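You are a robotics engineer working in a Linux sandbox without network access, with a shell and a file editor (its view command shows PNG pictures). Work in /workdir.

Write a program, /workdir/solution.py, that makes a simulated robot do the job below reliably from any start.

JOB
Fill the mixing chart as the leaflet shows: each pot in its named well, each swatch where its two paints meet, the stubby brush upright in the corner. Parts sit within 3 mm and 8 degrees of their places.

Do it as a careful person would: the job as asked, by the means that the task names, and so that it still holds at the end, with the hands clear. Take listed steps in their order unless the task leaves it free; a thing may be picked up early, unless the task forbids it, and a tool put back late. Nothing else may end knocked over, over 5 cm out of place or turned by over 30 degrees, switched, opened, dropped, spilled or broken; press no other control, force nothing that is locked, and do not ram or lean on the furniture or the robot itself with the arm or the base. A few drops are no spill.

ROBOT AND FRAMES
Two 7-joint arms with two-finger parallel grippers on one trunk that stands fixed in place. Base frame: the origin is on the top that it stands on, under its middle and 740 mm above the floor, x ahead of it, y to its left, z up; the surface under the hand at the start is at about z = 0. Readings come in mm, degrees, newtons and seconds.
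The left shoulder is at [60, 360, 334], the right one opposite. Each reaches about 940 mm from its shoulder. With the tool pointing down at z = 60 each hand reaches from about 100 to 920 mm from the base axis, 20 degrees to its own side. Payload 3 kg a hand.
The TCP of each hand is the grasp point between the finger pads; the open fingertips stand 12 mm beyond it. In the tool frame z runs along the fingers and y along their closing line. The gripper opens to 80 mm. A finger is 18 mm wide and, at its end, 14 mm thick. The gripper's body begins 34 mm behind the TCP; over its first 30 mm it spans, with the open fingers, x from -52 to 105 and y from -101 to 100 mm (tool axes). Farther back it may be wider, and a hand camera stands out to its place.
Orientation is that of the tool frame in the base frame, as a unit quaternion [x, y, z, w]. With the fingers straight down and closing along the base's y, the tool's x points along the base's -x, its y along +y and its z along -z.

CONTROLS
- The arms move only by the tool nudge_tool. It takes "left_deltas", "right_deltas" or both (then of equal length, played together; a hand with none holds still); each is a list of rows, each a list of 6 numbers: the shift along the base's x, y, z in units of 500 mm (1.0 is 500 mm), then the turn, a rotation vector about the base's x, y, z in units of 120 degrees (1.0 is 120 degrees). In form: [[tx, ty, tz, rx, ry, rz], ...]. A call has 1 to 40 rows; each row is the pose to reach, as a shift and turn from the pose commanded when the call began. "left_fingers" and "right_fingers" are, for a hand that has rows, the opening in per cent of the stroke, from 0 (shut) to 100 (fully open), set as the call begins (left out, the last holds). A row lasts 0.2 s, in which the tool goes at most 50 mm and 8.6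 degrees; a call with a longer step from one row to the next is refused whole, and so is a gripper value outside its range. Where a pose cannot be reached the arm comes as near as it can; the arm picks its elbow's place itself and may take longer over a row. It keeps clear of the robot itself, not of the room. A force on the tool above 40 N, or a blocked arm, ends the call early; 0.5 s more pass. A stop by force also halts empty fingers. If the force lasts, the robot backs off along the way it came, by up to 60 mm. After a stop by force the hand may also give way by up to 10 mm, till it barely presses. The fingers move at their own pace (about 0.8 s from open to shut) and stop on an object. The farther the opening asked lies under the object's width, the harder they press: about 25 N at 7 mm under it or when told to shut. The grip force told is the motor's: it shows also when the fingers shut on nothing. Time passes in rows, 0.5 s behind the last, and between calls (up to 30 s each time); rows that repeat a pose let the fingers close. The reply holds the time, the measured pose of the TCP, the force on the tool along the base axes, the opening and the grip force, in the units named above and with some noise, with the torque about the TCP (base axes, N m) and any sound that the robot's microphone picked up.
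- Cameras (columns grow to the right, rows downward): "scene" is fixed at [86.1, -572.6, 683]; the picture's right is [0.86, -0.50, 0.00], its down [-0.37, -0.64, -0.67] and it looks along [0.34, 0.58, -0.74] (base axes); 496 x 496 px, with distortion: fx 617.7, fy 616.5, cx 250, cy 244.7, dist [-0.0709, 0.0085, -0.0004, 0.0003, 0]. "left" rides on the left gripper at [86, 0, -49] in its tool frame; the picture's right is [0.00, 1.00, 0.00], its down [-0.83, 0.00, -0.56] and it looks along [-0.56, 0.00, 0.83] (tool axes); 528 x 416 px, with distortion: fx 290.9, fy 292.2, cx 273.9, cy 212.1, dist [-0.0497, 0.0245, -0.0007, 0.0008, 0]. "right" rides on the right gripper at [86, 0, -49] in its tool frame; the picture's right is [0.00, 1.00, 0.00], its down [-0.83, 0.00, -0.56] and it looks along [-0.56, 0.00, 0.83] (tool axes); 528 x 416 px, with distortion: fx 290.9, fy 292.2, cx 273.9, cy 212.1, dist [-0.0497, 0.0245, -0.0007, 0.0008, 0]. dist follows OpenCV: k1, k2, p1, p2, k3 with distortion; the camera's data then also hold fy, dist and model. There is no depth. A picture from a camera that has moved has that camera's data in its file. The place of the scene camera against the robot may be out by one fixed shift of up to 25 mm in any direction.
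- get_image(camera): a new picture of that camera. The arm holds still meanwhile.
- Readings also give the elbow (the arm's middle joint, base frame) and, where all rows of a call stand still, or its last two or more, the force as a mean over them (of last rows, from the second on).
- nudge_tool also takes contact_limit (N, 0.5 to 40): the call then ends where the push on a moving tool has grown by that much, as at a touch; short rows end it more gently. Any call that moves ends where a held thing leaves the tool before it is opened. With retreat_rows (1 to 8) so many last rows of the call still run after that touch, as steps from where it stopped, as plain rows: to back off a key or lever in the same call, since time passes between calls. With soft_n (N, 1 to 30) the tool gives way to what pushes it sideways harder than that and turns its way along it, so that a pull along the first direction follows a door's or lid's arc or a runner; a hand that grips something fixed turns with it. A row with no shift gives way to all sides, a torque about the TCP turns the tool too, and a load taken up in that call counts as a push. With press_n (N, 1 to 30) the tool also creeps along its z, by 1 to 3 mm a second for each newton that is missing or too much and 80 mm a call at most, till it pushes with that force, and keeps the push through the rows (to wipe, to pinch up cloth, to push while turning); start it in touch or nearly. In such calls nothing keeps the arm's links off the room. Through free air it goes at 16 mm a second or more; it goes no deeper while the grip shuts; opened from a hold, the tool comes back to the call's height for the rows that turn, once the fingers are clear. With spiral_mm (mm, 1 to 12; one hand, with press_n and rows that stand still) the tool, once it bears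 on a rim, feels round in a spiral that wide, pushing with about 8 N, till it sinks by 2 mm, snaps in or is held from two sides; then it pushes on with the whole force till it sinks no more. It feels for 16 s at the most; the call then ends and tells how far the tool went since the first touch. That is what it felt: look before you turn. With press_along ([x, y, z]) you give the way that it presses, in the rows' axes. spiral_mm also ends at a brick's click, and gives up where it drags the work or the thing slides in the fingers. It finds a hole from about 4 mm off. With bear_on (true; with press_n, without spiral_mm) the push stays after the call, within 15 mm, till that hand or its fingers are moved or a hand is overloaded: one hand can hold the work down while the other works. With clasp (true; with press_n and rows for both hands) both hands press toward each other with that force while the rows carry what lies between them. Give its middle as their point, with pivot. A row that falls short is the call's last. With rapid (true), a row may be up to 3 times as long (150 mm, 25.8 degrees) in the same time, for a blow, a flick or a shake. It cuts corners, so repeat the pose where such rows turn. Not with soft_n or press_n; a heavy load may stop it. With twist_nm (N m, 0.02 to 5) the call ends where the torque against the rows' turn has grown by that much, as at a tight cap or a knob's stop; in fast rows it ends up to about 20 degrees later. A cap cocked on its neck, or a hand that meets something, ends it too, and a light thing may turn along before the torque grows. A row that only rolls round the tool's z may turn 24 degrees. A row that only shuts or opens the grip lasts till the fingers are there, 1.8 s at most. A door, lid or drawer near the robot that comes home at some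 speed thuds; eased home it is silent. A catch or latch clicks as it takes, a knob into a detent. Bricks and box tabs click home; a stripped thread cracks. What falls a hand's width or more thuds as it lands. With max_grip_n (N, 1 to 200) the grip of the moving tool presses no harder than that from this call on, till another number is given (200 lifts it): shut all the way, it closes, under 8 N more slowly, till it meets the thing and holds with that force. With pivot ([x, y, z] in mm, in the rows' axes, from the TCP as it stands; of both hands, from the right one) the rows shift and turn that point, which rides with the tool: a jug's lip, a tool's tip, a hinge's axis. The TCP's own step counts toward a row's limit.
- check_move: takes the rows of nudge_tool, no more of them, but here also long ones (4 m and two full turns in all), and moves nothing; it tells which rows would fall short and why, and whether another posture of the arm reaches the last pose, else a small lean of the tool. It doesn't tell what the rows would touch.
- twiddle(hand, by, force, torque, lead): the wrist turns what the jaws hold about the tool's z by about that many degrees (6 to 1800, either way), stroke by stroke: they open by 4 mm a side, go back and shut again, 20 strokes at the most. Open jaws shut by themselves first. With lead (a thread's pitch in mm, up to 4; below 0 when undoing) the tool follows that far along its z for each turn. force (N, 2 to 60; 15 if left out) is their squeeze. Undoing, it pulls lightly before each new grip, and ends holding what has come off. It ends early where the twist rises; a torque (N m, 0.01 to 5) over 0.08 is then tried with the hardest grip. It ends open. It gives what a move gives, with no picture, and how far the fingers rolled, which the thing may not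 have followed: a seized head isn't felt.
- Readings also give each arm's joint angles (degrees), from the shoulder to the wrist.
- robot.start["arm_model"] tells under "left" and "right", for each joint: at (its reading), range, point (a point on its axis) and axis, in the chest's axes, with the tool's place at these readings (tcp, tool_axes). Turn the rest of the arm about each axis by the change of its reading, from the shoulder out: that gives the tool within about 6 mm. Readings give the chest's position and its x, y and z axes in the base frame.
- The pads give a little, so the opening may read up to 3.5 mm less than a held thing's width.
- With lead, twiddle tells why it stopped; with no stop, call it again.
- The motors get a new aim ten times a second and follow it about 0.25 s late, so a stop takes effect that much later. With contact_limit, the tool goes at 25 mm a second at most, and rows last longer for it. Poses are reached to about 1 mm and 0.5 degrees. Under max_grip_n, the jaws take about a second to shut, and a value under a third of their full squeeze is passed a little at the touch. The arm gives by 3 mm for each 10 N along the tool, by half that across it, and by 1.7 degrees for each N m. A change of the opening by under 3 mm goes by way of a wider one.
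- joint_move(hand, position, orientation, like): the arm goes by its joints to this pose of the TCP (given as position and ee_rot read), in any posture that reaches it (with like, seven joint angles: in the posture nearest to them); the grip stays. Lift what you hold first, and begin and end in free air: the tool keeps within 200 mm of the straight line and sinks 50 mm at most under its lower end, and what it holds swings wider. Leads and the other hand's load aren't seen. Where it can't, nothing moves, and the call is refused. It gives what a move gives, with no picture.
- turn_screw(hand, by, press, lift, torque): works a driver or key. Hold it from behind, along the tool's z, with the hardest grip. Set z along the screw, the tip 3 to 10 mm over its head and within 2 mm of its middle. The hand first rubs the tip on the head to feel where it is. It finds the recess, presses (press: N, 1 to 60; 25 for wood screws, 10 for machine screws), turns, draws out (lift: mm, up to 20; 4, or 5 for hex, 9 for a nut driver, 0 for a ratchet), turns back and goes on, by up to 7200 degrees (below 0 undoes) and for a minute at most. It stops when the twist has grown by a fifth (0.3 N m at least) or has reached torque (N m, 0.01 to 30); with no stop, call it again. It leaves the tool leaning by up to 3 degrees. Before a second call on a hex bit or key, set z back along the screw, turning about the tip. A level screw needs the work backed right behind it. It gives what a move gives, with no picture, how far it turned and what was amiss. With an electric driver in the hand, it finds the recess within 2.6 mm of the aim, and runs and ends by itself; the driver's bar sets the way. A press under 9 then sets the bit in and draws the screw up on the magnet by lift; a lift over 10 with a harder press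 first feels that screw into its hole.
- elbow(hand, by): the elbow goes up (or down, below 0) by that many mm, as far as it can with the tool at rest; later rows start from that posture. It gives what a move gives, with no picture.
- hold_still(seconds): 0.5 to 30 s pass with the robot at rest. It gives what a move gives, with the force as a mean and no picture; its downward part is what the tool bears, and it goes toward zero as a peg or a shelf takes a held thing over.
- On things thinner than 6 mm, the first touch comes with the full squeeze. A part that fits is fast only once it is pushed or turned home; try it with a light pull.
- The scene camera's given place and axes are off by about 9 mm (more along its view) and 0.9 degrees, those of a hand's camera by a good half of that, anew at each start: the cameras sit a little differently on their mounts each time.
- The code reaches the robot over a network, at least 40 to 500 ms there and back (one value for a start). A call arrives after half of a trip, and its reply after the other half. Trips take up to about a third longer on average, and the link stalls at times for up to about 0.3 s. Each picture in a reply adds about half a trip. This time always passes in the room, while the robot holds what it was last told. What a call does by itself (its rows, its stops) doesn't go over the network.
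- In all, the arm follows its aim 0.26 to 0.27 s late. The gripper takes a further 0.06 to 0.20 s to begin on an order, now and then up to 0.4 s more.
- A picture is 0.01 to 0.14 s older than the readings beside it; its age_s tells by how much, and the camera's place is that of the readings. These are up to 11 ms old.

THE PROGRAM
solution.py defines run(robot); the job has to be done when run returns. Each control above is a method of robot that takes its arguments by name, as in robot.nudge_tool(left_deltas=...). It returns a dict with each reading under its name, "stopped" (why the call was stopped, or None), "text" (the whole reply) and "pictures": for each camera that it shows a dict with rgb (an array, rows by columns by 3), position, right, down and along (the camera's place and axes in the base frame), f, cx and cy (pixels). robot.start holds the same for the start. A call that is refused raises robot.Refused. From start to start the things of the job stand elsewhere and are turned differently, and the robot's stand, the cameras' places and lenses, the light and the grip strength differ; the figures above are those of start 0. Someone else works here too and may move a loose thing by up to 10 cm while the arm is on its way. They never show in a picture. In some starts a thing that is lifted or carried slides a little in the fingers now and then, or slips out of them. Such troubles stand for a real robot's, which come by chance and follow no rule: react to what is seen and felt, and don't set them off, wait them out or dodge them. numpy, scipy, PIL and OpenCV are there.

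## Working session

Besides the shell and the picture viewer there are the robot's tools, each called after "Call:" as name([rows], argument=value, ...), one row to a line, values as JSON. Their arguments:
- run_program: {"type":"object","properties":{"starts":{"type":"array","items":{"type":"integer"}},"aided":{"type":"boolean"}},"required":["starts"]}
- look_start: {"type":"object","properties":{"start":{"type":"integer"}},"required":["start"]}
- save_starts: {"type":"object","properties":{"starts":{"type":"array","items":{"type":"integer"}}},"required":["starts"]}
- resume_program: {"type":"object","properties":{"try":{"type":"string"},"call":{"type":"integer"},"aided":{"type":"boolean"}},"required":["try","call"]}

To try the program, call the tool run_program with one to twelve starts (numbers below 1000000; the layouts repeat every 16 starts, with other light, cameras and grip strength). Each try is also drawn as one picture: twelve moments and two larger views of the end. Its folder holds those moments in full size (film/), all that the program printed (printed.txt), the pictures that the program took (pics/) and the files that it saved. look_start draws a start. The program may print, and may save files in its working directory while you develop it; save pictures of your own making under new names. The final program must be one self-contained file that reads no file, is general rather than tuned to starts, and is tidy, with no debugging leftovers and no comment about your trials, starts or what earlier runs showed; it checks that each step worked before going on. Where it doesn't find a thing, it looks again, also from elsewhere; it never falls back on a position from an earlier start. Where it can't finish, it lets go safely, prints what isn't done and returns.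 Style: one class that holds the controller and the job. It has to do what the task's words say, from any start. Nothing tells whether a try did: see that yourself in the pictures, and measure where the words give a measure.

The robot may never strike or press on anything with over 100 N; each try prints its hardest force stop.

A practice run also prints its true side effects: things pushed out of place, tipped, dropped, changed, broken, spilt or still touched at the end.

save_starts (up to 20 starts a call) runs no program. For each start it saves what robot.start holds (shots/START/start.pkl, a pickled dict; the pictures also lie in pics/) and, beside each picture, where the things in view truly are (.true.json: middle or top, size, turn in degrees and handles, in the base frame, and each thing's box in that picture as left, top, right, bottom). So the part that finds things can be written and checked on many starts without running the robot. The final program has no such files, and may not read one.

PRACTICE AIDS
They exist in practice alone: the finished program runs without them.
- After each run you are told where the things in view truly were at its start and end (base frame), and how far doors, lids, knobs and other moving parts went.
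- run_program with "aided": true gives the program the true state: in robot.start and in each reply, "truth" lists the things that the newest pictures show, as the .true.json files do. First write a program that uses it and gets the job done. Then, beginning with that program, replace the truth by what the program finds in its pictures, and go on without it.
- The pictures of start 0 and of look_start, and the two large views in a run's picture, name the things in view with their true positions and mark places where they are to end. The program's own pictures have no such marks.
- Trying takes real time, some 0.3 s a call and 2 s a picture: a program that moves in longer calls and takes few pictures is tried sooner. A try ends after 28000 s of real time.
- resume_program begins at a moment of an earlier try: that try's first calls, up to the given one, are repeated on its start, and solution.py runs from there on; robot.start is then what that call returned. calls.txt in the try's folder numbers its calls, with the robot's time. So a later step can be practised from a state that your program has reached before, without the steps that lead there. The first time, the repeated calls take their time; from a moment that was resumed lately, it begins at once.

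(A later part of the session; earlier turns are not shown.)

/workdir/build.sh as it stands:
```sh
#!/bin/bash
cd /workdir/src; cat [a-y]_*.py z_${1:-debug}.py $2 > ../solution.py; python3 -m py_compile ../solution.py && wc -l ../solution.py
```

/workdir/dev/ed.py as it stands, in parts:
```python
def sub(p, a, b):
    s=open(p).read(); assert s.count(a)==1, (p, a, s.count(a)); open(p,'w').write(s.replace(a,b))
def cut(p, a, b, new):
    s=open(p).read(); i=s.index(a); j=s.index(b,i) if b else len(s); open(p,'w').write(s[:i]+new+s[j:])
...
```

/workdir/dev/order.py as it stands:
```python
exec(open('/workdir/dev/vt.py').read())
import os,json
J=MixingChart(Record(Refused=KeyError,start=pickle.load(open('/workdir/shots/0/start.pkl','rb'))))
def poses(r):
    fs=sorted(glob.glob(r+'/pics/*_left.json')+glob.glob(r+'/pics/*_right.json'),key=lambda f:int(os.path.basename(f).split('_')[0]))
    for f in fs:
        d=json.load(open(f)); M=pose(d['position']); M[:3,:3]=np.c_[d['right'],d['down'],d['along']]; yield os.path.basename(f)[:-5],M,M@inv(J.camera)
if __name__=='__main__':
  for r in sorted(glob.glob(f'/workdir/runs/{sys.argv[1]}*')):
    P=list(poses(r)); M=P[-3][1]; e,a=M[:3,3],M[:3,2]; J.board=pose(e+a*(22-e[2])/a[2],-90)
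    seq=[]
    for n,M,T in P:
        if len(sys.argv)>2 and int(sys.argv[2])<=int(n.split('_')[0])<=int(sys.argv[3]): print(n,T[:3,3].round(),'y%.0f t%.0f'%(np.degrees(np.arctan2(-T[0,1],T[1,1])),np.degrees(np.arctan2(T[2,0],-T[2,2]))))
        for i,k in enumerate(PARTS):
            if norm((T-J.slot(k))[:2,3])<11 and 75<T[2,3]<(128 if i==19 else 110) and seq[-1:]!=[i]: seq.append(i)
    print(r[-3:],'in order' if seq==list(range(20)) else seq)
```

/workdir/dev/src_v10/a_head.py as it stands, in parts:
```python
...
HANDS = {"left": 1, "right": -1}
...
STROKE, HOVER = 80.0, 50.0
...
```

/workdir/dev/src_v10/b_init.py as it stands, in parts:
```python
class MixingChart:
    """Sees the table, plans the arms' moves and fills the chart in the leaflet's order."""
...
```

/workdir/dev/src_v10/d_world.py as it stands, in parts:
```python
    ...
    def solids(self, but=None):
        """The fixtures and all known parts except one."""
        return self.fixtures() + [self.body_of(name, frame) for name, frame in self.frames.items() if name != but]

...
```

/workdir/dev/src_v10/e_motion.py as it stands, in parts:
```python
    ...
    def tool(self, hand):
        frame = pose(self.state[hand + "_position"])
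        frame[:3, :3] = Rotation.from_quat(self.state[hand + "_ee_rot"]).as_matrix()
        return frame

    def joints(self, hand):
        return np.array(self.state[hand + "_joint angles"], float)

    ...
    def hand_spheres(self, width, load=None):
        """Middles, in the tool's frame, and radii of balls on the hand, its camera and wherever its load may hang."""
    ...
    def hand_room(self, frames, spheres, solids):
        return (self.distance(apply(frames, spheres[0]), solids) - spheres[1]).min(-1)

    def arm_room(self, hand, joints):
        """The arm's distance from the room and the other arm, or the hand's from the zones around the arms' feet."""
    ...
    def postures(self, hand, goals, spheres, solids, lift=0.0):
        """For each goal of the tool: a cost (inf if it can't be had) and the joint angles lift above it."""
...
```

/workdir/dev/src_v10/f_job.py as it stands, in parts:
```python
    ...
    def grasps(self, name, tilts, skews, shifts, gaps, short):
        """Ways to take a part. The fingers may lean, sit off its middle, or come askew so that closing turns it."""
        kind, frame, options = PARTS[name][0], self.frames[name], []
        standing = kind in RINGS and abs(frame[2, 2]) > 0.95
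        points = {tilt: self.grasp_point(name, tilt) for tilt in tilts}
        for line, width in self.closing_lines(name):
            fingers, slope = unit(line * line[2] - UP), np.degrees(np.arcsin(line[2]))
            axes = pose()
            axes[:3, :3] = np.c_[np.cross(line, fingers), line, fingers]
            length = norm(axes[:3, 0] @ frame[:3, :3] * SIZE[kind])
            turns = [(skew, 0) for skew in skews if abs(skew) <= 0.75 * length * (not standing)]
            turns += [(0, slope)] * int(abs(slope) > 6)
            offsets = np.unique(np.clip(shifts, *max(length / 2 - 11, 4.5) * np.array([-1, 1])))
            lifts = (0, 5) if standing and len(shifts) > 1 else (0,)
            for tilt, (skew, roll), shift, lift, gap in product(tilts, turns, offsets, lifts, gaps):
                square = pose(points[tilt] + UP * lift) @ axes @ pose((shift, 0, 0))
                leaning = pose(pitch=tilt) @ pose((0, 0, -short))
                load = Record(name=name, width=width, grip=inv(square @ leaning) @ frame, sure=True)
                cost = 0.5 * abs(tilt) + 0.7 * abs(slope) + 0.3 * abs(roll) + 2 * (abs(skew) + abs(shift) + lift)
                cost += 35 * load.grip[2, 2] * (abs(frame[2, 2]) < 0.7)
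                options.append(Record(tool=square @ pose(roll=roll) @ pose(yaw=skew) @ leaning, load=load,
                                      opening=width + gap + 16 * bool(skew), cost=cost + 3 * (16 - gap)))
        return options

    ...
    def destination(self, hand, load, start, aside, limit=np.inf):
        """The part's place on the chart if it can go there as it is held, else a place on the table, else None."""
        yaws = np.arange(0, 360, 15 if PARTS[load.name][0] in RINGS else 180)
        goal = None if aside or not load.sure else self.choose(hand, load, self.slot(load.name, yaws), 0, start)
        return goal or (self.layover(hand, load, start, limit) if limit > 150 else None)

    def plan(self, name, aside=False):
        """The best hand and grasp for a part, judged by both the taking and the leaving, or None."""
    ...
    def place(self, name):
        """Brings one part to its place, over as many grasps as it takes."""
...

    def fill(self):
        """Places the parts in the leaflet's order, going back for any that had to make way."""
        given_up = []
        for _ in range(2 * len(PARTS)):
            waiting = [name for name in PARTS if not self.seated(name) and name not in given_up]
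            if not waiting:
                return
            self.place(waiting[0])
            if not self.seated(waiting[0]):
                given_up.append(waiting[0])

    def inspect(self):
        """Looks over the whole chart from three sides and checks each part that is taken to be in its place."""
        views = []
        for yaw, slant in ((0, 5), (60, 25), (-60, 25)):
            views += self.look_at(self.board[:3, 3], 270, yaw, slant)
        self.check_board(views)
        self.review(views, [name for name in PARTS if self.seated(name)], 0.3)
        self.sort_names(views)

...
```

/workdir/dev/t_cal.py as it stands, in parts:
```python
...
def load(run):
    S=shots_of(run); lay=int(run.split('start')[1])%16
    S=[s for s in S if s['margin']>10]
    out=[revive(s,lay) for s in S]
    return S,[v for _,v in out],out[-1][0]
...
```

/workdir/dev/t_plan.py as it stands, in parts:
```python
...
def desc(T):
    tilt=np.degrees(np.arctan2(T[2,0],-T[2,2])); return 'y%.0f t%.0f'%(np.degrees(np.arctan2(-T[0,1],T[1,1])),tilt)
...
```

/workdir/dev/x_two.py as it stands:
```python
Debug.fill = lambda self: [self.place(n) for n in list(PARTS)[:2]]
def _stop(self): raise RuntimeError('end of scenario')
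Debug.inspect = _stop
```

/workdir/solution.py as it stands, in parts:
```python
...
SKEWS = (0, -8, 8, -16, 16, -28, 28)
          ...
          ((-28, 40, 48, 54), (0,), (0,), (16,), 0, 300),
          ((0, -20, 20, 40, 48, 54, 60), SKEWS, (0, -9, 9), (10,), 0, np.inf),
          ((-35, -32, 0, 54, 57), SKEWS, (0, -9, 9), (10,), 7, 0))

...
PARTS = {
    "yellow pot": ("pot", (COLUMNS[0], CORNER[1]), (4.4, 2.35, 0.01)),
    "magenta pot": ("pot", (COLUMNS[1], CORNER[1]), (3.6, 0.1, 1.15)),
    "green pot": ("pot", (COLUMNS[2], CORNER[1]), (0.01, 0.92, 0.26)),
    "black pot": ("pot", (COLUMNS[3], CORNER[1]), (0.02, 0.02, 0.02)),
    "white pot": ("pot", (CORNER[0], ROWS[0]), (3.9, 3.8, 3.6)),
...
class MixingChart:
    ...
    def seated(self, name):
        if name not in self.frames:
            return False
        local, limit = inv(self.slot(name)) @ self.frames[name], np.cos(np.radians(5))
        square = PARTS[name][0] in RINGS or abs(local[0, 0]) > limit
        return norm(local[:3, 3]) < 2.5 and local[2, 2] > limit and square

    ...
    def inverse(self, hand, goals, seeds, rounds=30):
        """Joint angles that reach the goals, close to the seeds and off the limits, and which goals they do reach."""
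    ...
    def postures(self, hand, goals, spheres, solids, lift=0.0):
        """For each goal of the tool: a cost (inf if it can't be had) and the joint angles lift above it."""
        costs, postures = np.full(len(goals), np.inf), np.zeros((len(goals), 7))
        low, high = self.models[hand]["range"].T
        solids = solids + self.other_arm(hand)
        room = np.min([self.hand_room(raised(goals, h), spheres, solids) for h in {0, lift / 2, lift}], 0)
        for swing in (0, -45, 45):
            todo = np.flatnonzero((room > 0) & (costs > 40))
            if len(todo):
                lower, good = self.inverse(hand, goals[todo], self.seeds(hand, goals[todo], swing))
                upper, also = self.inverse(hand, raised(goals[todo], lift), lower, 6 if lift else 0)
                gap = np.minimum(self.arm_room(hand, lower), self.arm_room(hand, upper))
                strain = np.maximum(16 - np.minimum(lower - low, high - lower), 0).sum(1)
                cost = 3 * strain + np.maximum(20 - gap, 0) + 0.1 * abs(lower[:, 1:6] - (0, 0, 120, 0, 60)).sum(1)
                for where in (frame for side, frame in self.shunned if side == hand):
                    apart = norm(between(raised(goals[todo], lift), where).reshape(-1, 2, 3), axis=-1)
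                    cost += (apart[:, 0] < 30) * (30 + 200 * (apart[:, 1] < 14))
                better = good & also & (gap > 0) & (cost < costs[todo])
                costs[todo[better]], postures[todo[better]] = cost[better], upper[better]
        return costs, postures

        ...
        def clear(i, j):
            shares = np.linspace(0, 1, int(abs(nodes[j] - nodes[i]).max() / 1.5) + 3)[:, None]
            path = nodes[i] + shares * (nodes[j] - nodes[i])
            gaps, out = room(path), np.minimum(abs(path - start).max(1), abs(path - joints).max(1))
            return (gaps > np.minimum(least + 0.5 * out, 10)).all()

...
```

Call:
run_program(starts=[233,217,237])

```text
start 233: the program ran to its end; ended at 459 s after 222 calls; force stops 0; side effects: none; picture: runs/034_start233/film.png
truly, at the start (base frame, mm): yellow sample pot middle [111.0, 239.0, 17.0], turned 110.0 degrees; magenta sample pot middle [184.0, 324.0, 17.0], turned -120.0 degrees; green sample pot middle [516.0, 225.0, 17.0], turned -17.0 degrees; black sample pot middle [317.0, 561.0, 17.0], turned -66.0 degrees; white sample pot middle [439.0, 414.0, 17.0], turned -174.0 degrees; blue sample pot middle [289.0, 425.0, 17.0], turned 116.0 degrees; cream swatch middle [204.0, -196.0, 10.0], turned 123.0 degrees; pale pink swatch middle [363.0, -48.0, 10.0], turned -132.0 degrees; mint swatch middle [503.0, -76.0, 10.0], turned -63.0 degrees; grey swatch middle [235.0, -301.0, 10.0], turned 78.0 degrees; leaf green swatch middle [300.0, -241.0, 10.0], turned -29.0 degrees; violet swatch middle [448.0, -331.0, 10.0], turned -176.0 degrees; teal swatch middle [393.0, -233.0, 10.0], turned -81.0 degrees; navy swatch middle [527.0, -186.0, 10.0], turned -109.0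 degrees; orange swatch middle [462.0, -216.0, 10.0], turned -160.0 degrees; crimson swatch middle [310.0, -114.0, 10.0], turned 105.0 degrees
truly, at the end (base frame, mm): yellow sample pot middle [421.0, 232.0, 31.0], turned 140.0 degrees; magenta sample pot middle [184.0, 324.0, 17.0], turned -120.0 degrees; green sample pot middle [516.0, 225.0, 17.0], turned -17.0 degrees; black sample pot middle [317.0, 561.0, 17.0], turned -66.0 degrees; white sample pot middle [439.0, 414.0, 17.0], turned -174.0 degrees; blue sample pot middle [289.0, 425.0, 17.0], turned 116.0 degrees; cream swatch middle [204.0, -196.0, 10.0], turned 123.0 degrees; pale pink swatch middle [363.0, -48.0, 10.0], turned -132.0 degrees; mint swatch middle [503.0, -76.0, 10.0], turned -63.0 degrees; grey swatch middle [235.0, -301.0, 10.0], turned 78.0 degrees; leaf green swatch middle [300.0, -241.0, 10.0], turned -29.0 degrees; violet swatch middle [448.0, -331.0, 10.0], turned -176.0 degrees; teal swatch middle [393.0, -233.0, 10.0], turned -81.0 degrees; navy swatch middle [527.0, -186.0, 10.0], turned -109.0 degrees; orange swatch middle [462.0, -216.0, 10.0], turned -160.0 degrees; crimson swatch middle [310.0, -114.0, 10.0], turned 105.0 degrees
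Not in place: magenta pot, green pot, black pot, white pot, blue pot, red pot, cream swatch, pale pink swatch, mint swatch, grey swatch, leaf green swatch, violet swatch, teal swatch, navy swatch, orange swatch, crimson swatch, brown swatch, maroon swatch, brush.
calls 222 real 643 MB 305 pecks 2 ['108:right arm refuses way', '112:no clear way for arm', '115:no clear way for arm', '123:right arm refuses way', '131:right arm refuses way', '139:right arm refuses way', '142:no clear way for arm', '150:right arm refuses way', '158:right arm refuses way', '166:right arm refuses way', '169:no clear way for arm', '177:right arm refuses way', '185:right arm refuses way', '193:right arm refuses way']

start 217: the program ran to its end; ended at 350 s after 172 calls; force stops 0; side effects: none; picture: runs/034_start217/film.png
truly, at the start (base frame, mm): yellow sample pot middle [111.0, 239.0, 17.0], turned 110.0 degrees; magenta sample pot middle [184.0, 324.0, 17.0], turned -120.0 degrees; green sample pot middle [516.0, 225.0, 17.0], turned -18.0 degrees; black sample pot middle [318.0, 561.0, 17.0], turned -66.0 degrees; white sample pot middle [439.0, 413.0, 17.0], turned -174.0 degrees; blue sample pot middle [289.0, 425.0, 17.0], turned 116.0 degrees; cream swatch middle [204.0, -196.0, 10.0], turned 123.0 degrees; pale pink swatch middle [363.0, -48.0, 10.0], turned -132.0 degrees; mint swatch middle [503.0, -77.0, 10.0], turned -63.0 degrees; grey swatch middle [235.0, -301.0, 10.0], turned 77.0 degrees; leaf green swatch middle [300.0, -241.0, 10.0], turned -29.0 degrees; violet swatch middle [448.0, -331.0, 10.0], turned -176.0 degrees; teal swatch middle [393.0, -233.0, 10.0], turned -81.0 degrees; navy swatch middle [527.0, -187.0, 10.0], turned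 -109.0 degrees; orange swatch middle [462.0, -216.0, 10.0], turned -160.0 degrees; crimson swatch middle [310.0, -114.0, 10.0], turned 105.0 degrees
truly, at the end (base frame, mm): yellow sample pot middle [421.0, 232.0, 31.0], turned 140.0 degrees; magenta sample pot middle [421.0, 169.0, 31.0], turned -135.0 degrees; green sample pot middle [516.0, 225.0, 17.0], turned -18.0 degrees; black sample pot middle [318.0, 561.0, 17.0], turned -66.0 degrees; white sample pot middle [439.0, 413.0, 17.0], turned -174.0 degrees; blue sample pot middle [289.0, 425.0, 17.0], turned 116.0 degrees; red sample pot middle [76.0, 496.0, 17.0], turned 134.0 degrees; cream swatch middle [204.0, -196.0, 10.0], turned 123.0 degrees; pale pink swatch middle [363.0, -48.0, 10.0], turned -132.0 degrees; mint swatch middle [503.0, -77.0, 10.0], turned -63.0 degrees; grey swatch middle [235.0, -301.0, 10.0], turned 77.0 degrees; leaf green swatch middle [300.0, -241.0, 10.0], turned -29.0 degrees; violet swatch middle [448.0, -331.0, 10.0], turned -176.0 degrees; teal swatch middle [393.0, -233.0, 10.0], turned -81.0 degrees; navy swatch middle [527.0, -187.0, 10.0], turned -109.0 degrees; orange swatch middle [462.0, -216.0, 10.0], turned -160.0 degrees
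Not in place: green pot, black pot, white pot, blue pot, red pot, cream swatch, pale pink swatch, mint swatch, grey swatch, leaf green swatch, violet swatch, teal swatch, navy swatch, orange swatch, crimson swatch, brown swatch, maroon swatch, brush.
calls 172 real 484 MB 308 pecks 2 ['104:fingers got no hold of magenta pot', 'seek magenta pot', '136:fingers got no hold of magenta pot', 'seek magenta pot', '170:end of scenario']

start 237: the program ran to its end; ended at 313 s after 155 calls; force stops 0; side effects: none; picture: runs/034_start237/film.png
truly, at the start (base frame, mm): yellow sample pot middle [256.0, 349.0, 17.0], turned -169.0 degrees; magenta sample pot middle [405.0, 267.0, 17.0], turned 124.0 degrees; green sample pot middle [243.0, 193.0, 17.0], turned -175.0 degrees; black sample pot middle [159.0, 67.0, 17.0], turned -106.0 degrees; white sample pot middle [170.0, -16.0, 17.0], turned 7.0 degrees; blue sample pot middle [487.0, 200.0, 17.0], turned 75.0 degrees; red sample pot middle [329.0, 243.0, 17.0], turned -36.0 degrees; cream swatch middle [408.0, -309.0, 10.0], turned -49.0 degrees; pale pink swatch middle [396.0, -442.0, 10.0], turned 177.0 degrees; mint swatch middle [463.0, -312.0, 10.0], turned -78.0 degrees; grey swatch middle [225.0, -292.0, 10.0], turned -118.0 degrees; leaf green swatch middle [322.0, -260.0, 10.0], turned -29.0 degrees; violet swatch middle [370.0, -378.0, 10.0], turned 107.0 degrees; teal swatch middle [420.0, -237.0, 10.0], turned -130.0 degrees; navy swatch middle [512.0, -517.0, 10.0], turned 151.0 degrees; orange swatch middle [304.0, -433.0, 10.0], turned -166.0 degrees
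truly, at the end (base frame, mm): yellow sample pot middle [421.0, 33.0, 31.0], turned -124.0 degrees; magenta sample pot middle [421.0, -30.0, 31.0], turned 97.0 degrees; green sample pot middle [243.0, 193.0, 17.0], turned -175.0 degrees; black sample pot middle [159.0, 67.0, 17.0], turned -106.0 degrees; white sample pot middle [170.0, -16.0, 17.0], turned 7.0 degrees; blue sample pot middle [487.0, 200.0, 17.0], turned 75.0 degrees; red sample pot middle [329.0, 243.0, 17.0], turned -36.0 degrees; cream swatch middle [408.0, -309.0, 10.0], turned -49.0 degrees; pale pink swatch middle [396.0, -442.0, 10.0], turned 177.0 degrees; mint swatch middle [463.0, -312.0, 10.0], turned -78.0 degrees; grey swatch middle [225.0, -292.0, 10.0], turned -118.0 degrees; leaf green swatch middle [322.0, -260.0, 10.0], turned -29.0 degrees; violet swatch middle [370.0, -378.0, 10.0], turned 107.0 degrees; teal swatch middle [420.0, -237.0, 10.0], turned -130.0 degrees; navy swatch middle [512.0, -517.0, 10.0], turned 151.0 degrees; orange swatch middle [304.0, -433.0, 10.0], turned -166.0 degrees
Not in place: green pot, black pot, white pot, blue pot, red pot, cream swatch, pale pink swatch, mint swatch, grey swatch, leaf green swatch, violet swatch, teal swatch, navy swatch, orange swatch, crimson swatch, brown swatch, maroon swatch, brush.
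calls 155 real 417 MB 309 pecks 5 ['94:no clear way for arm', '118:not where it was: magenta pot', 'seek magenta pot', '153:end of scenario']
```

```bash
cd /workdir && cp dev/final_v10.py solution.py; mkdir -p keep/034_start233 keep/034_start217; for s in 233 217; do cp runs/034_start$s/{log.txt,shots.pkl} keep/034_start$s/; done; f() { sed 's/  */ /g; s/array//g; s/it found no way.*//; s/\[ /[/g; s/\. / /g'; }; awk '$1>=98 && $1<=124' runs/034_start233/log.txt | grep -vE 'track|look' | cut -c1-5,18-230 | f; grep PLAN runs/034_start233/log.txt | tail -13 | grep -oE "(left|right)|y-?[0-9]+ t-?[0-9]+" | tr '\n' ' '; echo; echo 217; awk '$1>=92 && $1<=165' runs/034_start217/log.txt | grep -E 'PLAN| sl |STOP|REFUSED|fingers 0|jm right \[18' | cut -c1-5,18-200 | f
```

```text
 98 BOARD [0.06 -0.01 -0 ] 0.91 dz 0.25
 98 TRACK yellow pot seated ok [0.46 0.34 0 -0 0 0 ] sup 0.86
 98 PLAN magenta pot [183 325 17.] [-0 -0 1.] ('right', '[186 321.4 31 ] y-45 t48', 40, 'final', False)
 99 jm left [436.5 301.8 315.8] y-14 t27 err 0.5 dq 0.0 [10 -11 -0 131 -3 87 -3.] w 37.1 arm [53.] 
 100 jm left [339.8 369.9 469.5] y0 t-0 err 0.5 dq 0.0 [-2 -51 -0 142 -0 89 -2.] w 37.1 arm [31.] 
 101 jm right [453.5 27.5 335.4] y-8 t13 err 0.5 dq 2.0 [20 -1 18 122 27 58 30.] w 80.1 arm [57.] 
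 102 REFUSED joint_move right ('[186 321.5 81 ] y-45 t48', ([[46., 47., 33., 103., 55., 25., 62.]]), 'arm', ([3.]), 'hand', ([29.])) 
 103 jm right [248.2 193 80.7] y-45 t48 err 0.7 dq 0.0 [29 36 36 122 62 30 46.] w 80.1 arm [32.] 
 104 REFUSED joint_move right ('[186 321.4 81 ] y-45 t48', ([[46., 47., 33., 103., 55., 25., 62.]]), 'arm', ([3.]), 'hand', ([29.])) 
 105 jm right [217 258.1 201 ] y-45 t48 err 0.9 dq 0.0 [36 25 35 117 57 36 65.] w 80.1 arm [40.] 
 106 REFUSED joint_move right ('[186 321.4 81 ] y-45 t48', ([[46., 47., 33., 103., 55., 25., 62.]]), 'arm', ([3.]), 'hand', ([29.])) 
 107 jm right [248.1 193.6 340.6] y-45 t48 err 1.0 dq 0.0 [27 2 34 122 57 56 72.] w 80.1 arm [57.] 
 108 REFUSED joint_move right ('[186 321.4 81 ] y-45 t48', ([[46., 47., 33., 103., 55., 25., 62.]]), 'arm', ([3.]), 'hand', ([29.])) 
 108 TROUBLE the right arm refuses the way 
 108 PLAN magenta pot [183 325 17.] [-0 -0 1.] ('right', '[187.2 325.8 31 ] y15 t48', 40, 'final', False)
 109 jm right [248.8 196.3 81.1] y15 t48 err 1.0 dq 1.0 [51 48 12 89 24 81 35.] w 80.1 arm [30.] 
 110 REFUSED joint_move right ('[187.2 325.8 81 ] y15 t48', ([[63., 69., 12., 51., 27., 91., 49.]]), 'arm', ([0.]), 'hand', ([29.])) 
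 111 jm right [285.6 118.1 201.1] y15 t48 err 0.5 dq 1.0 [44 28 12 102 24 89 32.] w 80.1 arm [37.] 
 112 REFUSED joint_move right ('[187.2 325.8 81 ] y15 t48', ([[63., 69., 12., 51., 27., 91., 49.]]), 'arm', ([0.]), 'hand', ([29.])) 
 112 TROUBLE no clear way for the arm 
 112 PLAN magenta pot [183 325 17.] [-0 -0 1.] ('right', '[187.2 325.8 31 ] y15 t48', 40, 'final', False)
 113 REFUSED joint_move right ('[187.2 325.8 81 ] y15 t48', ([[63., 69., 12., 51., 27., 91., 49.]]), 'arm', ([0.]), 'hand', ([29.])) 
 114 jm right [248.9 195.7 81.2] y15 t48 err 0.7 dq 2.0 [50 48 14 89 24 81 36.] w 80.1 arm [30.] 
 115 REFUSED joint_move right ('[187.2 325.8 81 ] y15 t48', ([[63., 69., 12., 51., 27., 91., 49.]]), 'arm', ([0.]), 'hand', ([29.])) 
 115 TROUBLE no clear way for the arm 
 115 PLAN magenta pot [183 325 17.] [-0 -0 1.] ('right', '[186 321.4 31 ] y-45 t48', 40, 'final', False)
 116 jm right [218.1 258.3 81.5] y-15 t48 err 0.8 dq 0.0 [32 51 39 100 22 51 61.] w 80.1 arm [31.] 
 117 REFUSED joint_move right ('[186 321.4 81 ] y-45 t48', ([[25., 63., 54., 107., 4., 15., 94.]]), 'arm', ([3.]), 'hand', ([29.])) 
 118 jm right [202.7 289.9 81.1] y-30 t48 err 0.7 dq 2.0 [27 56 48 104 17 33 74.] w 80.1 arm [34.] 
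 119 REFUSED joint_move right ('[186 321.4 81 ] y-45 t48', ([[25., 63., 54., 107., 4., 15., 94.]]), 'arm', ([3.]), 'hand', ([29.])) 
 120 jm right [258.2 174.6 81.1] y-30 t48 err 0.9 dq 0.0 [9 48 52 121 20 34 64.] w 80.1 arm [30.] 
 121 REFUSED joint_move right ('[186 321.3 81 ] y-45 t48', ([[25., 63., 54., 107., 4., 15., 94.]]), 'arm', ([3.]), 'hand', ([30.])) 
 122 jm right [247.3 193.6 81 ] y-45 t48 err 0.8 dq 2.0 [2 58 59 127 3 14 86.] w 80.1 arm [35.] 
 123 REFUSED joint_move right ('[186 321.4 81 ] y-45 t48', ([[25., 63., 54., 107., 4., 15., 94.]]), 'arm', ([3.]), 'hand', ([29.])) 
 123 TROUBLE the right arm refuses the way 
 123 PLAN magenta pot [183 325 17.] [-0 -0 1.] ('right', '[186 321.4 31 ] y-45 t48', 40, 'final', False)
 124 REFUSED joint_move right ('[186 321.4 81 ] y-45 t48', ([[25., 63., 54., 107., 4., 15., 94.]]), 'arm', ([3.]), 'hand', ([29.])) 
right y15 t48 right y15 t48 right y-45 t48 right y-45 t48 right y15 t48 right y15 t48 right y-45 t48 right y-45 t48 right y15 t48 right y15 t48 right y-45 t48 right y-45 t48 right y15 t48 
217
 93 sl [420.4 232.5 89.9] err [0.22 -0.9 0.12 -0.02 -0.1 -0.07] F [-0.5, 0.1, 0.4] dq 7.0 w 37.0 
 95 PLAN magenta pot [183 324 17.] [0 -0 1.] ('right', '[186.8 321.6 31 ] y-30 t48', 40, 'final', False)
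 99 jm right [186.6 321.6 80.4] y-30 t48 err 0.6 dq 1.0 [50 48 25 96 46 42 60.] w 79.9 arm [8.] 
 103 sl [187.3 321.8 81 ] err [-0.58 -0.17 0.5 -0.08 -0.1 -0.04] F [0.0, 0.1, -0.4] dq 0.0 w 40.1 
 104 sl [187.3 321.8 31 ] err [-1.28 1.23 16.3 -0.08 -0.1 -0.04] 5 F [-0.3, 0.4, 0.7] dq 4.0 w 40.1 
 105 sl [187 322.1 81 ] err [-1.66 -0.88 1.1 -0.06 -0.08 -0.03] F [-0.3, 0.5, -0.4] dq 5.0 w 40.1 
 117 REFUSED joint_move left ('[206 277.6 209 ] y-65 t36', ([[80., -47., -41., 170., -32., 91., 6.]]), 'arm', ([30.]), 'hand', ([50.])) 
 119 REFUSED joint_move left ('[206 277.6 209 ] y-65 t36', ([[80., -47., -41., 170., -32., 91., 6.]]), 'arm', ([30.]), 'hand', ([50.])) 
 121 REFUSED joint_move left ('[206 277.6 209 ] y-65 t36', ([[80., -47., -41., 170., -32., 91., 6.]]), 'arm', ([30.]), 'hand', ([50.])) 
 123 REFUSED joint_move left ('[206 277.6 209 ] y-65 t36', ([[80., -47., -41., 170., -32., 91., 6.]]), 'arm', ([30.]), 'hand', ([50.])) 
 127 PLAN magenta pot [183 324 17.] [0 0 1.] ('right', '[187.6 324.1 31 ] y-0 t48', 40, 'final', False)
 131 jm right [187.8 323.9 80.8] y0 t48 err 0.3 dq 1.0 [58 59 16 71 32 74 54.] w 40.1 arm [9.] 
 135 sl [188.1 324.1 81 ] err [-0.4 -0.2 -0.2 -0.1 0.01 0.05] F [0.5, -0.7, -0.4] dq 0.0 w 40.1 
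 136 sl [188.1 324.1 31 ] err [-1.1 0.8 16.4 -0.1 0.01 0.05] 5 F [-0.7, -0.6, -0.1] dq 4.0 w 40.1 
 137 sl [187.8 324.3 81 ] err [0.17 0.6 -1 -0.08 -0.1 0.03] F [0.0, -0.3, -0.5] dq 4.0 w 40.1 
 151 PLAN magenta pot [184 324 17.] [0 0 1.] ('right', '[187.9 322.8 31 ] y-15 t48', 40, 'final', False)
 154 jm right [187.4 322.2 80.8] y-15 t48 err 0.8 dq 0.0 [55 52 18 86 40 58 57.] w 40.1 arm [10.] 
 158 sl [187.9 322.9 81 ] err [0.07 0.49 -0.4 0.02 0.11 0.02] F [-0.3, -0.6, 0.7] dq 0.0 w 40.1 
 159 sl [187.9 322.9 31 ] err [1.87 -0.51 0.1 0.03 0.21 0.03] 5 F [-0.1, -0.4, -0.4] dq 6.0 w 40.1 
 160 fingers 0 28.8 20.8 F [0.0, 0.4, 1.1]
 161 sl [189.8 322.8 81 ] err [-3.2 -0.38 -0.3 -0.04 0.06 -0.09] F [0.1, 1.1, -0.3] dq 6.0 w 28.8 
 165 sl [426.1 167 56.5] err [0.36 -0.64 0.88 0.05 0.14 -0.08] 6 F [-0.5, 0.2, 0.0] dq 4.0 w 28.8 
```

```bash
cd /workdir && python3 dev/order.py 033_start233 610 640; cat > /tmp/b.py <<'E'
exec(open('/workdir/dev/t_plan.py').read().split('for s in map')[0])
def restore(run,idx):
    S=pickle.load(open(f'/workdir/keep/{run}/shots.pkl','rb')); s=S[idx] if idx<0 else next(s for s in S if s['n']>=idx)
    st=pickle.load(open('/workdir/shots/9/start.pkl','rb')); J=MixingChart(Record(Refused=KeyError,start=st))
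    J.state.update(s['state']); J.models={h:{k:np.array(v,float) for k,v in s['state']['arm_model'][h].items()} for h in HANDS}
    for k in ('fix','board','leaflet','walls','table_edge','frames','lost','load','active','shunned','biases','aim','way_out','margin'): setattr(J,k,s[k])
    return J
if __name__=='__main__':
  for run,n in (('034_start233',98),('034_start217',95)):
    J=restore(run,n); print(run,[m['point'][0] for m in J.models.values()])
    me=J.frames['magenta pot'][:3,3]; print({k:(f[:2,3].round().tolist(),round(norm(f[:3,3]-me))) for k,f in J.frames.items() if norm(f[:3,3]-me)<260})
    for gone in (['blue pot'],['brush'],['blue pot','brush']):
        keep=dict(J.frames); [J.frames.pop(g) for g in gone]; p=J.plan('magenta pot'); J.frames=keep
        print(gone,p and (p.hand,desc(p.tool),p.tool[:3,3],p.cost,J.arm_room(p.hand,p.joints[None])))
E
cp /tmp/b.py dev/restore.py; python3 dev/restore.py
```

```text
611_right [266. 107.  87.] y89 t-1
616_right [ 96. 149.  73.] y-107 t-0
624_right [265.  46.  88.] y90 t0
632_right [268.  46.  88.] y89 t1
639_left [466. 486. 103.] y15 t0
233 [0, 2, 3, 4, 5, 6, 7, 8, 9, 10, 11, 12, 13, 14, 15, 16, 17, 18, 19, 1]
034_start233 [array([ 60., 360.,   0.]), array([  60., -360.,    0.])]
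{'red pot': ([76.0, 496.0], 202), 'yellow pot': ([420.0, 233.0], 255), 'blue pot': ([288.0, 424.0], 145), 'magenta pot': ([183.0, 325.0], 0), 'maroon swatch': ([96.0, 148.0], 197)}
['blue pot'] ('right', 'y-45 t48', array([186.01, 321.42,  31.  ]), np.float64(61.00009541728574), array([3.]))
['brush'] ('right', 'y-45 t48', array([186.01, 321.42,  31.  ]), np.float64(61.00009541728574), array([3.]))
['blue pot', 'brush'] ('right', 'y-45 t48', array([186.01, 321.42,  31.  ]), np.float64(61.00009541728574), array([3.]))
034_start217 [array([ 60., 360.,   0.]), array([  60., -360.,    0.])]
{'red pot': ([76.0, 496.0], 202), 'yellow pot': ([420.0, 232.0], 254), 'magenta pot': ([183.0, 324.0], 0), 'maroon swatch': ([96.0, 148.0], 196), 'blue pot': ([288.0, 424.0], 145)}
['blue pot'] ('right', 'y-30 t48', array([186.83, 321.65,  31.  ]), np.float64(61.00001022635544), array([9.03]))
['brush'] ('right', 'y-30 t48', array([186.83, 321.65,  31.  ]), np.float64(61.00001022635544), array([9.03]))
['blue pot', 'brush'] ('right', 'y-30 t48', array([186.83, 321.65,  31.  ]), np.float64(61.00001022635544), array([9.03]))
```

```bash
cd /workdir && python3 dev/order.py 033_start233 640 720; cat > /tmp/c.py <<'E'
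src=open('/workdir/dev/restore.py').read().split("if __name__")[0]; exec(src)
for run,n in (('034_start233',98),('034_start217',95)):
    J=restore(run,n); print(run,J.state['chest position'],J.frames['magenta pot'][:3,3])
    name='magenta pot'; solids=J.solids()
    G=J.grasps(name,(0,20,28,34,40,44,48,51,54,57,60),(0,),(0,-9,9),(10,),0)
    tools=np.array([g.tool for g in G])
    for hand in HANDS:
        c,q=J.postures(hand,tools,J.hand_spheres(40),solids,HOVER)
        for i in np.flatnonzero(c<np.inf):
            d=J.destination(hand,G[i].load,q[i],False,100)
            print(' ',hand,desc(tools[i]),tools[i,:3,3].round(),'c%.0f g%.0f'%(c[i],G[i].cost),'arm',J.arm_room(hand,q[i][None]).round(),'hand',J.hand_room(tools[i],J.hand_spheres(40),J.solids(name)).round(1),bool(d))
E
python3 /tmp/c.py | head -70
```

```text
647_left [420. 295. 119.] y-15 t0
655_left [419. 294. 118.] y-15 t-1
659_left [376. 169. 205.] y-0 t29
662_left [329. 138. 204.] y60 t9
665_left [330. 202. 204.] y-60 t9
672_right [186. 322.  81.] y-45 t48
682_right [421. 166.  95.] y-45 t48
690_right [423. 166.  96.] y-45 t48
695_left [375. 170. 206.] y-0 t29
698_left [329. 138. 204.] y60 t9
701_left [330. 202. 204.] y-60 t9
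233 [0, 2, 3, 4, 5, 6, 7, 8, 9, 10, 11, 12, 13, 14, 15, 16, 17, 18, 19, 1]
034_start233 [-0.2, -0.1, 334.2] [182.83 324.6   17.5 ]
  right y-45 t48 [186. 321.  31.] c38 g61 arm [3.] hand 1.2 True
  right y15 t48 [187. 326.  31.] c42 g61 arm [0.] hand 1.2 True
034_start217 [-0.0, 0.0, 334.0] [182.93 323.9   17.5 ]
  right y-45 t48 [186. 321.  31.] c38 g61 arm [4.] hand 1.2 True
  right y-30 t48 [187. 322.  31.] c37 g61 arm [9.] hand 1.2 True
  right y0 t48 [187. 324.  31.] c37 g61 arm [9.] hand 1.2 True
  right y15 t48 [187. 325.  31.] c42 g61 arm [0.] hand 1.2 True
```

```bash
cd /workdir && md5sum solution.py && grep -h -A3 'STOP joint_move' runs/02*/log.txt | grep -E 'STOP|SLIP' | cut -c1-150 | head -6
cat > /tmp/e.py <<'E'
exec(open('/workdir/dev/ed.py').read())
sub(H,"""(10,), 0, np.inf),
          ((-35, -32, 0, 54, 57), SKEWS""","""(10,), 0, 300),
          ((-35, -32, 0, 44, 48, 54, 57), SKEWS""")
sub(M,"""                cost = 3 * strain + np.maximum(20 - gap, 0) + 0.1 * abs(lower[:, 1:6] - (0, 0, 120, 0, 60)).sum(1)
""","""                cost = 3 * strain + 0.1 * abs(lower[:, 1:6] - (0, 0, 120, 0, 60)).sum(1)
                cost += np.interp(gap, (0, 3, 6, 20), (400, 300, 14, 0))
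""")
sub(J,"""                cost += 35 * load.grip[2, 2] * (abs(frame[2, 2]) < 0.7)
""","""                cost += 22 * short + 35 * load.grip[2, 2] * (abs(frame[2, 2]) < 0.7)
""")
cut(J,"    def fill(self):","    def inspect(self):",'''    def fill(self):
        """Places the parts in the leaflet's order, going back for any that had to make way, until one fails."""
        self.shunned.clear()
        for _ in range(2 * len(PARTS)):
            waiting = [name for name in PARTS if not self.seated(name)]
            if not waiting:
                return
            self.place(waiting[0])
            if not self.seated(waiting[0]):
                return

''')
E
cat dev/ed.py; python3 /tmp/e.py; sed -n '/def fill/,/def report/p' src/f_job.py
cat > /tmp/c.py <<'E'
src=open('/workdir/dev/restore.py').read().split("if __name__")[0]; exec(src)
for run,n in (('034_start233',98),):
    J=restore(run,n); name='magenta pot'; solids=J.solids()
    G=J.grasps(name,(40,44,48,51,54,57),(0,),(0,-9,9),(10,),7)
    tools=np.array([g.tool for g in G])
    for hand in HANDS:
        c,q=J.postures(hand,tools,J.hand_spheres(40),solids,HOVER)
        for i in np.argsort(c)[:12]:
            if c[i]==np.inf: break
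            lo=J.inverse(hand,tools[i][None],q[i][None],8)[0]
            print(' ',hand,desc(tools[i]),tools[i,:3,3].round(),'c%.0f g%.0f'%(c[i],G[i].cost),'arm',J.arm_room(hand,q[i][None]).round(1),J.arm_room(hand,lo).round(1),'hand',J.hand_room(tools[i],J.hand_spheres(40),J.solids(name)).round(1))
    p=J.plan(name); print(p.hand,desc(p.tool),p.tool[:3,3])
E
python3 /tmp/c.py
```

```text
2ed7734ff4e35e255337f2cfb3cd6789  solution.py
def sub(p, a, b):
    s=open(p).read(); assert s.count(a)==1, (p, a, s.count(a)); open(p,'w').write(s.replace(a,b))
def cut(p, a, b, new):
    s=open(p).read(); i=s.index(a); j=s.index(b,i) if b else len(s); open(p,'w').write(s[:i]+new+s[j:])
H,I,V,W,M,J,D=['/workdir/src/'+x+'.py' for x in 'a_head b_init c_vision d_world e_motion f_job z_debug'.split()]
    def fill(self):
        """Places the parts in the leaflet's order, going back for any that had to make way, until one fails."""
        self.shunned.clear()
        for _ in range(2 * len(PARTS)):
            waiting = [name for name in PARTS if not self.seated(name)]
            if not waiting:
                return
            self.place(waiting[0])
            if not self.seated(waiting[0]):
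                return

    def inspect(self):
        """Looks over the whole chart from three sides and checks each part that is taken to be in its place."""
        views = []
        for yaw, slant in ((0, 5), (60, 25), (-60, 25)):
            views += self.look_at(self.board[:3, 3], 270, yaw, slant)
        self.check_board(views)
        self.review(views, [name for name in PARTS if self.seated(name)], 0.3)
        self.sort_names(views)

    @staticmethod
    def report(trouble):
  left y-15 t51 [192. 322.  35.] c39 g217 arm [25.4] [9.7] hand 2.1
  left y-30 t51 [191. 320.  35.] c40 g217 arm [24.2] [9.9] hand 2.1
  left y0 t51 [193. 325.  35.] c40 g217 arm [23.9] [10.] hand 2.1
  left y-45 t51 [190. 318.  35.] c43 g217 arm [10.4] [10.4] hand 2.1
  left y15 t51 [192. 327.  35.] c47 g217 arm [7.6] [7.6] hand 2.2
  left y-45 t51 [187. 321.  35.] c54 g208 arm [6.] [6.] hand 2.1
  left y0 t51 [188. 325.  35.] c77 g208 arm [19.4] [5.7] hand 2.1
  left y-30 t51 [188. 322.  35.] c88 g208 arm [19.8] [5.6] hand 2.1
  left y-15 t51 [188. 323.  35.] c118 g208 arm [20.9] [5.2] hand 2.1
  left y0 t48 [193. 325.  31.] c156 g205 arm [21.6] [4.9] hand 0.9
  left y0 t48 [193. 325.  36.] c161 g215 arm [22.8] [4.9] hand 5.9
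  left y-30 t48 [191. 320.  31.] c167 g205 arm [22.] [4.8] hand 0.9
  right y-15 t51 [192. 322.  35.] c26 g217 arm [18.7] [9.7] hand 2.1
  right y-30 t51 [191. 320.  35.] c27 g217 arm [18.9] [9.9] hand 2.1
  right y0 t51 [193. 325.  35.] c29 g217 arm [19.] [10.] hand 2.1
  right y-45 t51 [190. 318.  35.] c30 g217 arm [10.4] [10.4] hand 2.1
  right y-45 t48 [190. 318.  36.] c38 g215 arm [8.2] [6.] hand 5.9
  right y-45 t48 [190. 318.  31.] c38 g205 arm [8.2] [6.] hand 0.9
  right y-45 t51 [187. 321.  35.] c38 g208 arm [6.] [6.] hand 2.1
  right y15 t51 [192. 327.  35.] c42 g217 arm [7.6] [7.6] hand 2.2
  right y0 t51 [188. 325.  35.] c63 g208 arm [14.7] [5.7] hand 2.1
  right y-30 t51 [188. 322.  35.] c73 g208 arm [14.6] [5.6] hand 2.1
  right y15 t48 [192. 327.  36.] c96 g215 arm [5.4] [5.4] hand 5.9
  right y15 t48 [192. 327.  31.] c97 g205 arm [5.4] [5.4] hand 1.0
right y-180 t-32 [191.04 324.6   36.94]
```

```bash
cd /workdir && sed -i 's/(40,44,48,51,54,57),(0,),(0,-9,9),(10,),7/(-35,-32,-30,-28,44,48,51),(0,),(0,-9,9),(10,),0/; s/\[:12\]/[:7]/; /p=J.plan/d' /tmp/c.py && python3 /tmp/c.py; grep -h 'PLAN magenta' runs/0{16,19,20,21,22,23,25}_start{9,25,41,121,153}/log.txt 2>/dev/null | cut -c18-150
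```

```text
  right y165 t-28 [187. 323.  31.] c364 g51 arm [1.5] [1.5] hand 3.2
  right y-45 t48 [186. 321.  31.] c367 g61 arm [3.] [1.6] hand 1.2
  right y150 t-28 [187. 322.  31.] c390 g51 arm [0.7] [0.7] hand 3.2
  right y-180 t-28 [187. 325.  31.] c397 g51 arm [0.5] [0.5] hand 3.2
  right y15 t48 [187. 326.  31.] c416 g61 arm [0.2] [0.2] hand 1.2
 PLAN magenta pot [183. 323.  17.] [-0. -0.  1.] ('right', '[187.6 321.7  31. ] y-15 t48', 40, 'final', False)
 PLAN magenta pot [184. 324.  17.] [-0.  0.  1.] ('right', '[188.8 322.7  31. ] y-15 t48', 40, 'final', False)
 PLAN magenta pot [184. 324.  18.] [-0.  0.  1.] ('right', '[188.1 321.5  31. ] y-30 t48', 40, 'final', False)
 PLAN magenta pot [185. 324.  17.] [ 0. -0.  1.] ('left', '[189.2 322.6  31. ] y-15 t48', 40, 'final', False)
```

```bash
cd /workdir && cat > /tmp/e.py <<'E'
exec(open('/workdir/dev/ed.py').read())
sub(H,"((-35, -32, 0, 44, 48, 54, 57), SKEWS","((-35, -32, 0, 48, 51, 54, 57), SKEWS")
E
python3 /tmp/e.py; ./build.sh debug ../dev/x_two.py
```

```text
1481 ../solution.py
```

Call:
run_program(starts=[233,217])

```text
start 233: the program ran to its end; ended at 242 s after 120 calls; force stops 0; side effects: none; picture: runs/035_start233/film.png
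truly, at the start (base frame, mm): yellow sample pot middle [111.0, 239.0, 17.0], turned 110.0 degrees; magenta sample pot middle [184.0, 324.0, 17.0], turned -120.0 degrees; green sample pot middle [516.0, 225.0, 17.0], turned -17.0 degrees; black sample pot middle [317.0, 561.0, 17.0], turned -66.0 degrees; white sample pot middle [439.0, 414.0, 17.0], turned -174.0 degrees; blue sample pot middle [289.0, 425.0, 17.0], turned 116.0 degrees; cream swatch middle [204.0, -196.0, 10.0], turned 123.0 degrees; pale pink swatch middle [363.0, -48.0, 10.0], turned -132.0 degrees; mint swatch middle [503.0, -76.0, 10.0], turned -63.0 degrees; grey swatch middle [235.0, -301.0, 10.0], turned 78.0 degrees; leaf green swatch middle [300.0, -241.0, 10.0], turned -29.0 degrees; violet swatch middle [448.0, -331.0, 10.0], turned -176.0 degrees; teal swatch middle [393.0, -233.0, 10.0], turned -81.0 degrees; navy swatch middle [527.0, -186.0, 10.0], turned -109.0 degrees; orange swatch middle [462.0, -216.0, 10.0], turned -160.0 degrees; crimson swatch middle [310.0, -114.0, 10.0], turned 105.0 degrees
truly, at the end (base frame, mm): yellow sample pot middle [421.0, 232.0, 31.0], turned 140.0 degrees; magenta sample pot middle [421.0, 170.0, 31.0], turned -135.0 degrees; green sample pot middle [516.0, 225.0, 17.0], turned -17.0 degrees; black sample pot middle [317.0, 561.0, 17.0], turned -66.0 degrees; white sample pot middle [439.0, 414.0, 17.0], turned -174.0 degrees; blue sample pot middle [289.0, 425.0, 17.0], turned 116.0 degrees; cream swatch middle [204.0, -196.0, 10.0], turned 123.0 degrees; pale pink swatch middle [363.0, -48.0, 10.0], turned -132.0 degrees; mint swatch middle [503.0, -76.0, 10.0], turned -63.0 degrees; grey swatch middle [235.0, -301.0, 10.0], turned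 78.0 degrees; leaf green swatch middle [300.0, -241.0, 10.0], turned -29.0 degrees; violet swatch middle [448.0, -331.0, 10.0], turned -176.0 degrees; teal swatch middle [393.0, -233.0, 10.0], turned -81.0 degrees; navy swatch middle [527.0, -186.0, 10.0], turned -109.0 degrees; orange swatch middle [462.0, -216.0, 10.0], turned -160.0 degrees; crimson swatch middle [310.0, -114.0, 10.0], turned 105.0 degrees
Not in place: green pot, black pot, white pot, blue pot, red pot, cream swatch, pale pink swatch, mint swatch, grey swatch, leaf green swatch, violet swatch, teal swatch, navy swatch, orange swatch, crimson swatch, brown swatch, maroon swatch, brush.
calls 120 real 315 MB 305 pecks 4 ['118:end of scenario']

start 217: the program ran to its end; ended at 241 s after 120 calls; force stops 0; side effects: none; picture: runs/035_start217/film.png
truly, at the start (base frame, mm): yellow sample pot middle [111.0, 239.0, 17.0], turned 110.0 degrees; magenta sample pot middle [184.0, 324.0, 17.0], turned -120.0 degrees; green sample pot middle [516.0, 225.0, 17.0], turned -18.0 degrees; black sample pot middle [318.0, 561.0, 17.0], turned -66.0 degrees; white sample pot middle [439.0, 413.0, 17.0], turned -174.0 degrees; blue sample pot middle [289.0, 425.0, 17.0], turned 116.0 degrees; cream swatch middle [204.0, -196.0, 10.0], turned 123.0 degrees; pale pink swatch middle [363.0, -48.0, 10.0], turned -132.0 degrees; mint swatch middle [503.0, -77.0, 10.0], turned -63.0 degrees; grey swatch middle [235.0, -301.0, 10.0], turned 77.0 degrees; leaf green swatch middle [300.0, -241.0, 10.0], turned -29.0 degrees; violet swatch middle [448.0, -331.0, 10.0], turned -176.0 degrees; teal swatch middle [393.0, -233.0, 10.0], turned -81.0 degrees; navy swatch middle [527.0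, -187.0, 10.0], turned -109.0 degrees; orange swatch middle [462.0, -216.0, 10.0], turned -160.0 degrees; crimson swatch middle [310.0, -114.0, 10.0], turned 105.0 degrees
truly, at the end (base frame, mm): yellow sample pot middle [420.0, 232.0, 31.0], turned 140.0 degrees; magenta sample pot middle [422.0, 169.0, 31.0], turned -135.0 degrees; green sample pot middle [516.0, 225.0, 17.0], turned -18.0 degrees; black sample pot middle [318.0, 561.0, 17.0], turned -66.0 degrees; white sample pot middle [439.0, 413.0, 17.0], turned -174.0 degrees; blue sample pot middle [289.0, 425.0, 17.0], turned 116.0 degrees; cream swatch middle [204.0, -196.0, 10.0], turned 123.0 degrees; pale pink swatch middle [363.0, -48.0, 10.0], turned -132.0 degrees; mint swatch middle [503.0, -77.0, 10.0], turned -63.0 degrees; grey swatch middle [235.0, -301.0, 10.0], turned 77.0 degrees; leaf green swatch middle [300.0, -241.0, 10.0], turned -29.0 degrees; violet swatch middle [448.0, -331.0, 10.0], turned -176.0 degrees; teal swatch middle [393.0, -233.0, 10.0], turned -81.0 degrees; navy swatch middle [527.0, -187.0, 10.0], turned -109.0 degrees; orange swatch middle [462.0, -216.0, 10.0], turned -160.0 degrees; crimson swatch middle [310.0, -114.0, 10.0], turned 105.0 degrees
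Not in place: green pot, black pot, white pot, blue pot, red pot, cream swatch, pale pink swatch, mint swatch, grey swatch, leaf green swatch, violet swatch, teal swatch, navy swatch, orange swatch, crimson swatch, brown swatch, maroon swatch, brush.
calls 120 real 310 MB 305 pecks 5 ['118:end of scenario']
```

```bash
cd /workdir && cp dev/final_v10.py solution.py; for s in 233 217; do echo $s; sed -n '/PLAN magenta/,$p' runs/035_start$s/log.txt | grep -E 'PLAN|STOP|REFUSED|fingers 0|GAUGE|INSERT|TRACK|TROUBLE|SLIP' | cut -c1-5,18-170 | sed 's/  */ /g' | head -14; done
```

```text
233
 97 PLAN magenta pot [183. 325. 17.] [ 0. -0. 1.] ('left', '[192.4 322.5 35.4] y-15 t51', 40, 'final', False)
 101 TRACK magenta pot loose ok [ 0.48 -0.44 0. -0. -0. 0. ] sup 0.89
 104 fingers 0 28.7 27.3 F [0.4, 0.2, 0.2]
 108 GAUGE magenta pot ok [-0. 0.3 0. 0. 0.1 0. ] 0.78
 114 INSERT magenta pot left True 3 [-0.65 0.52 -0.23] [427.8 165.6 49.9] y-30 t51
 118 TRACK magenta pot seated ok [ 0.49 -0.53 -0. -0. 0. 0. ] sup 0.74
 118 TROUBLE end of scenario 
217
 97 PLAN magenta pot [183. 324. 17.] [0. 0. 1.] ('left', '[192.6 321.6 35.4] y-15 t51', 40, 'final', False)
 101 TRACK magenta pot loose ok [ 0.16 0.01 -0. -0. 0. 0. ] sup 0.88
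 104 fingers 0 28.7 21.6 F [1.0, 0.5, -0.2]
 108 GAUGE magenta pot ok [0.1 0.5 0.1 0. 0.2 0. ] 0.80
 114 INSERT magenta pot left True 3 [-0.56 0.32 0.34] [428.5 165.2 49.7] y-30 t51
 118 TRACK magenta pot seated ok [ 0.57 -0.56 -0. -0. 0. 0. ] sup 0.75
 118 TROUBLE end of scenario 
```

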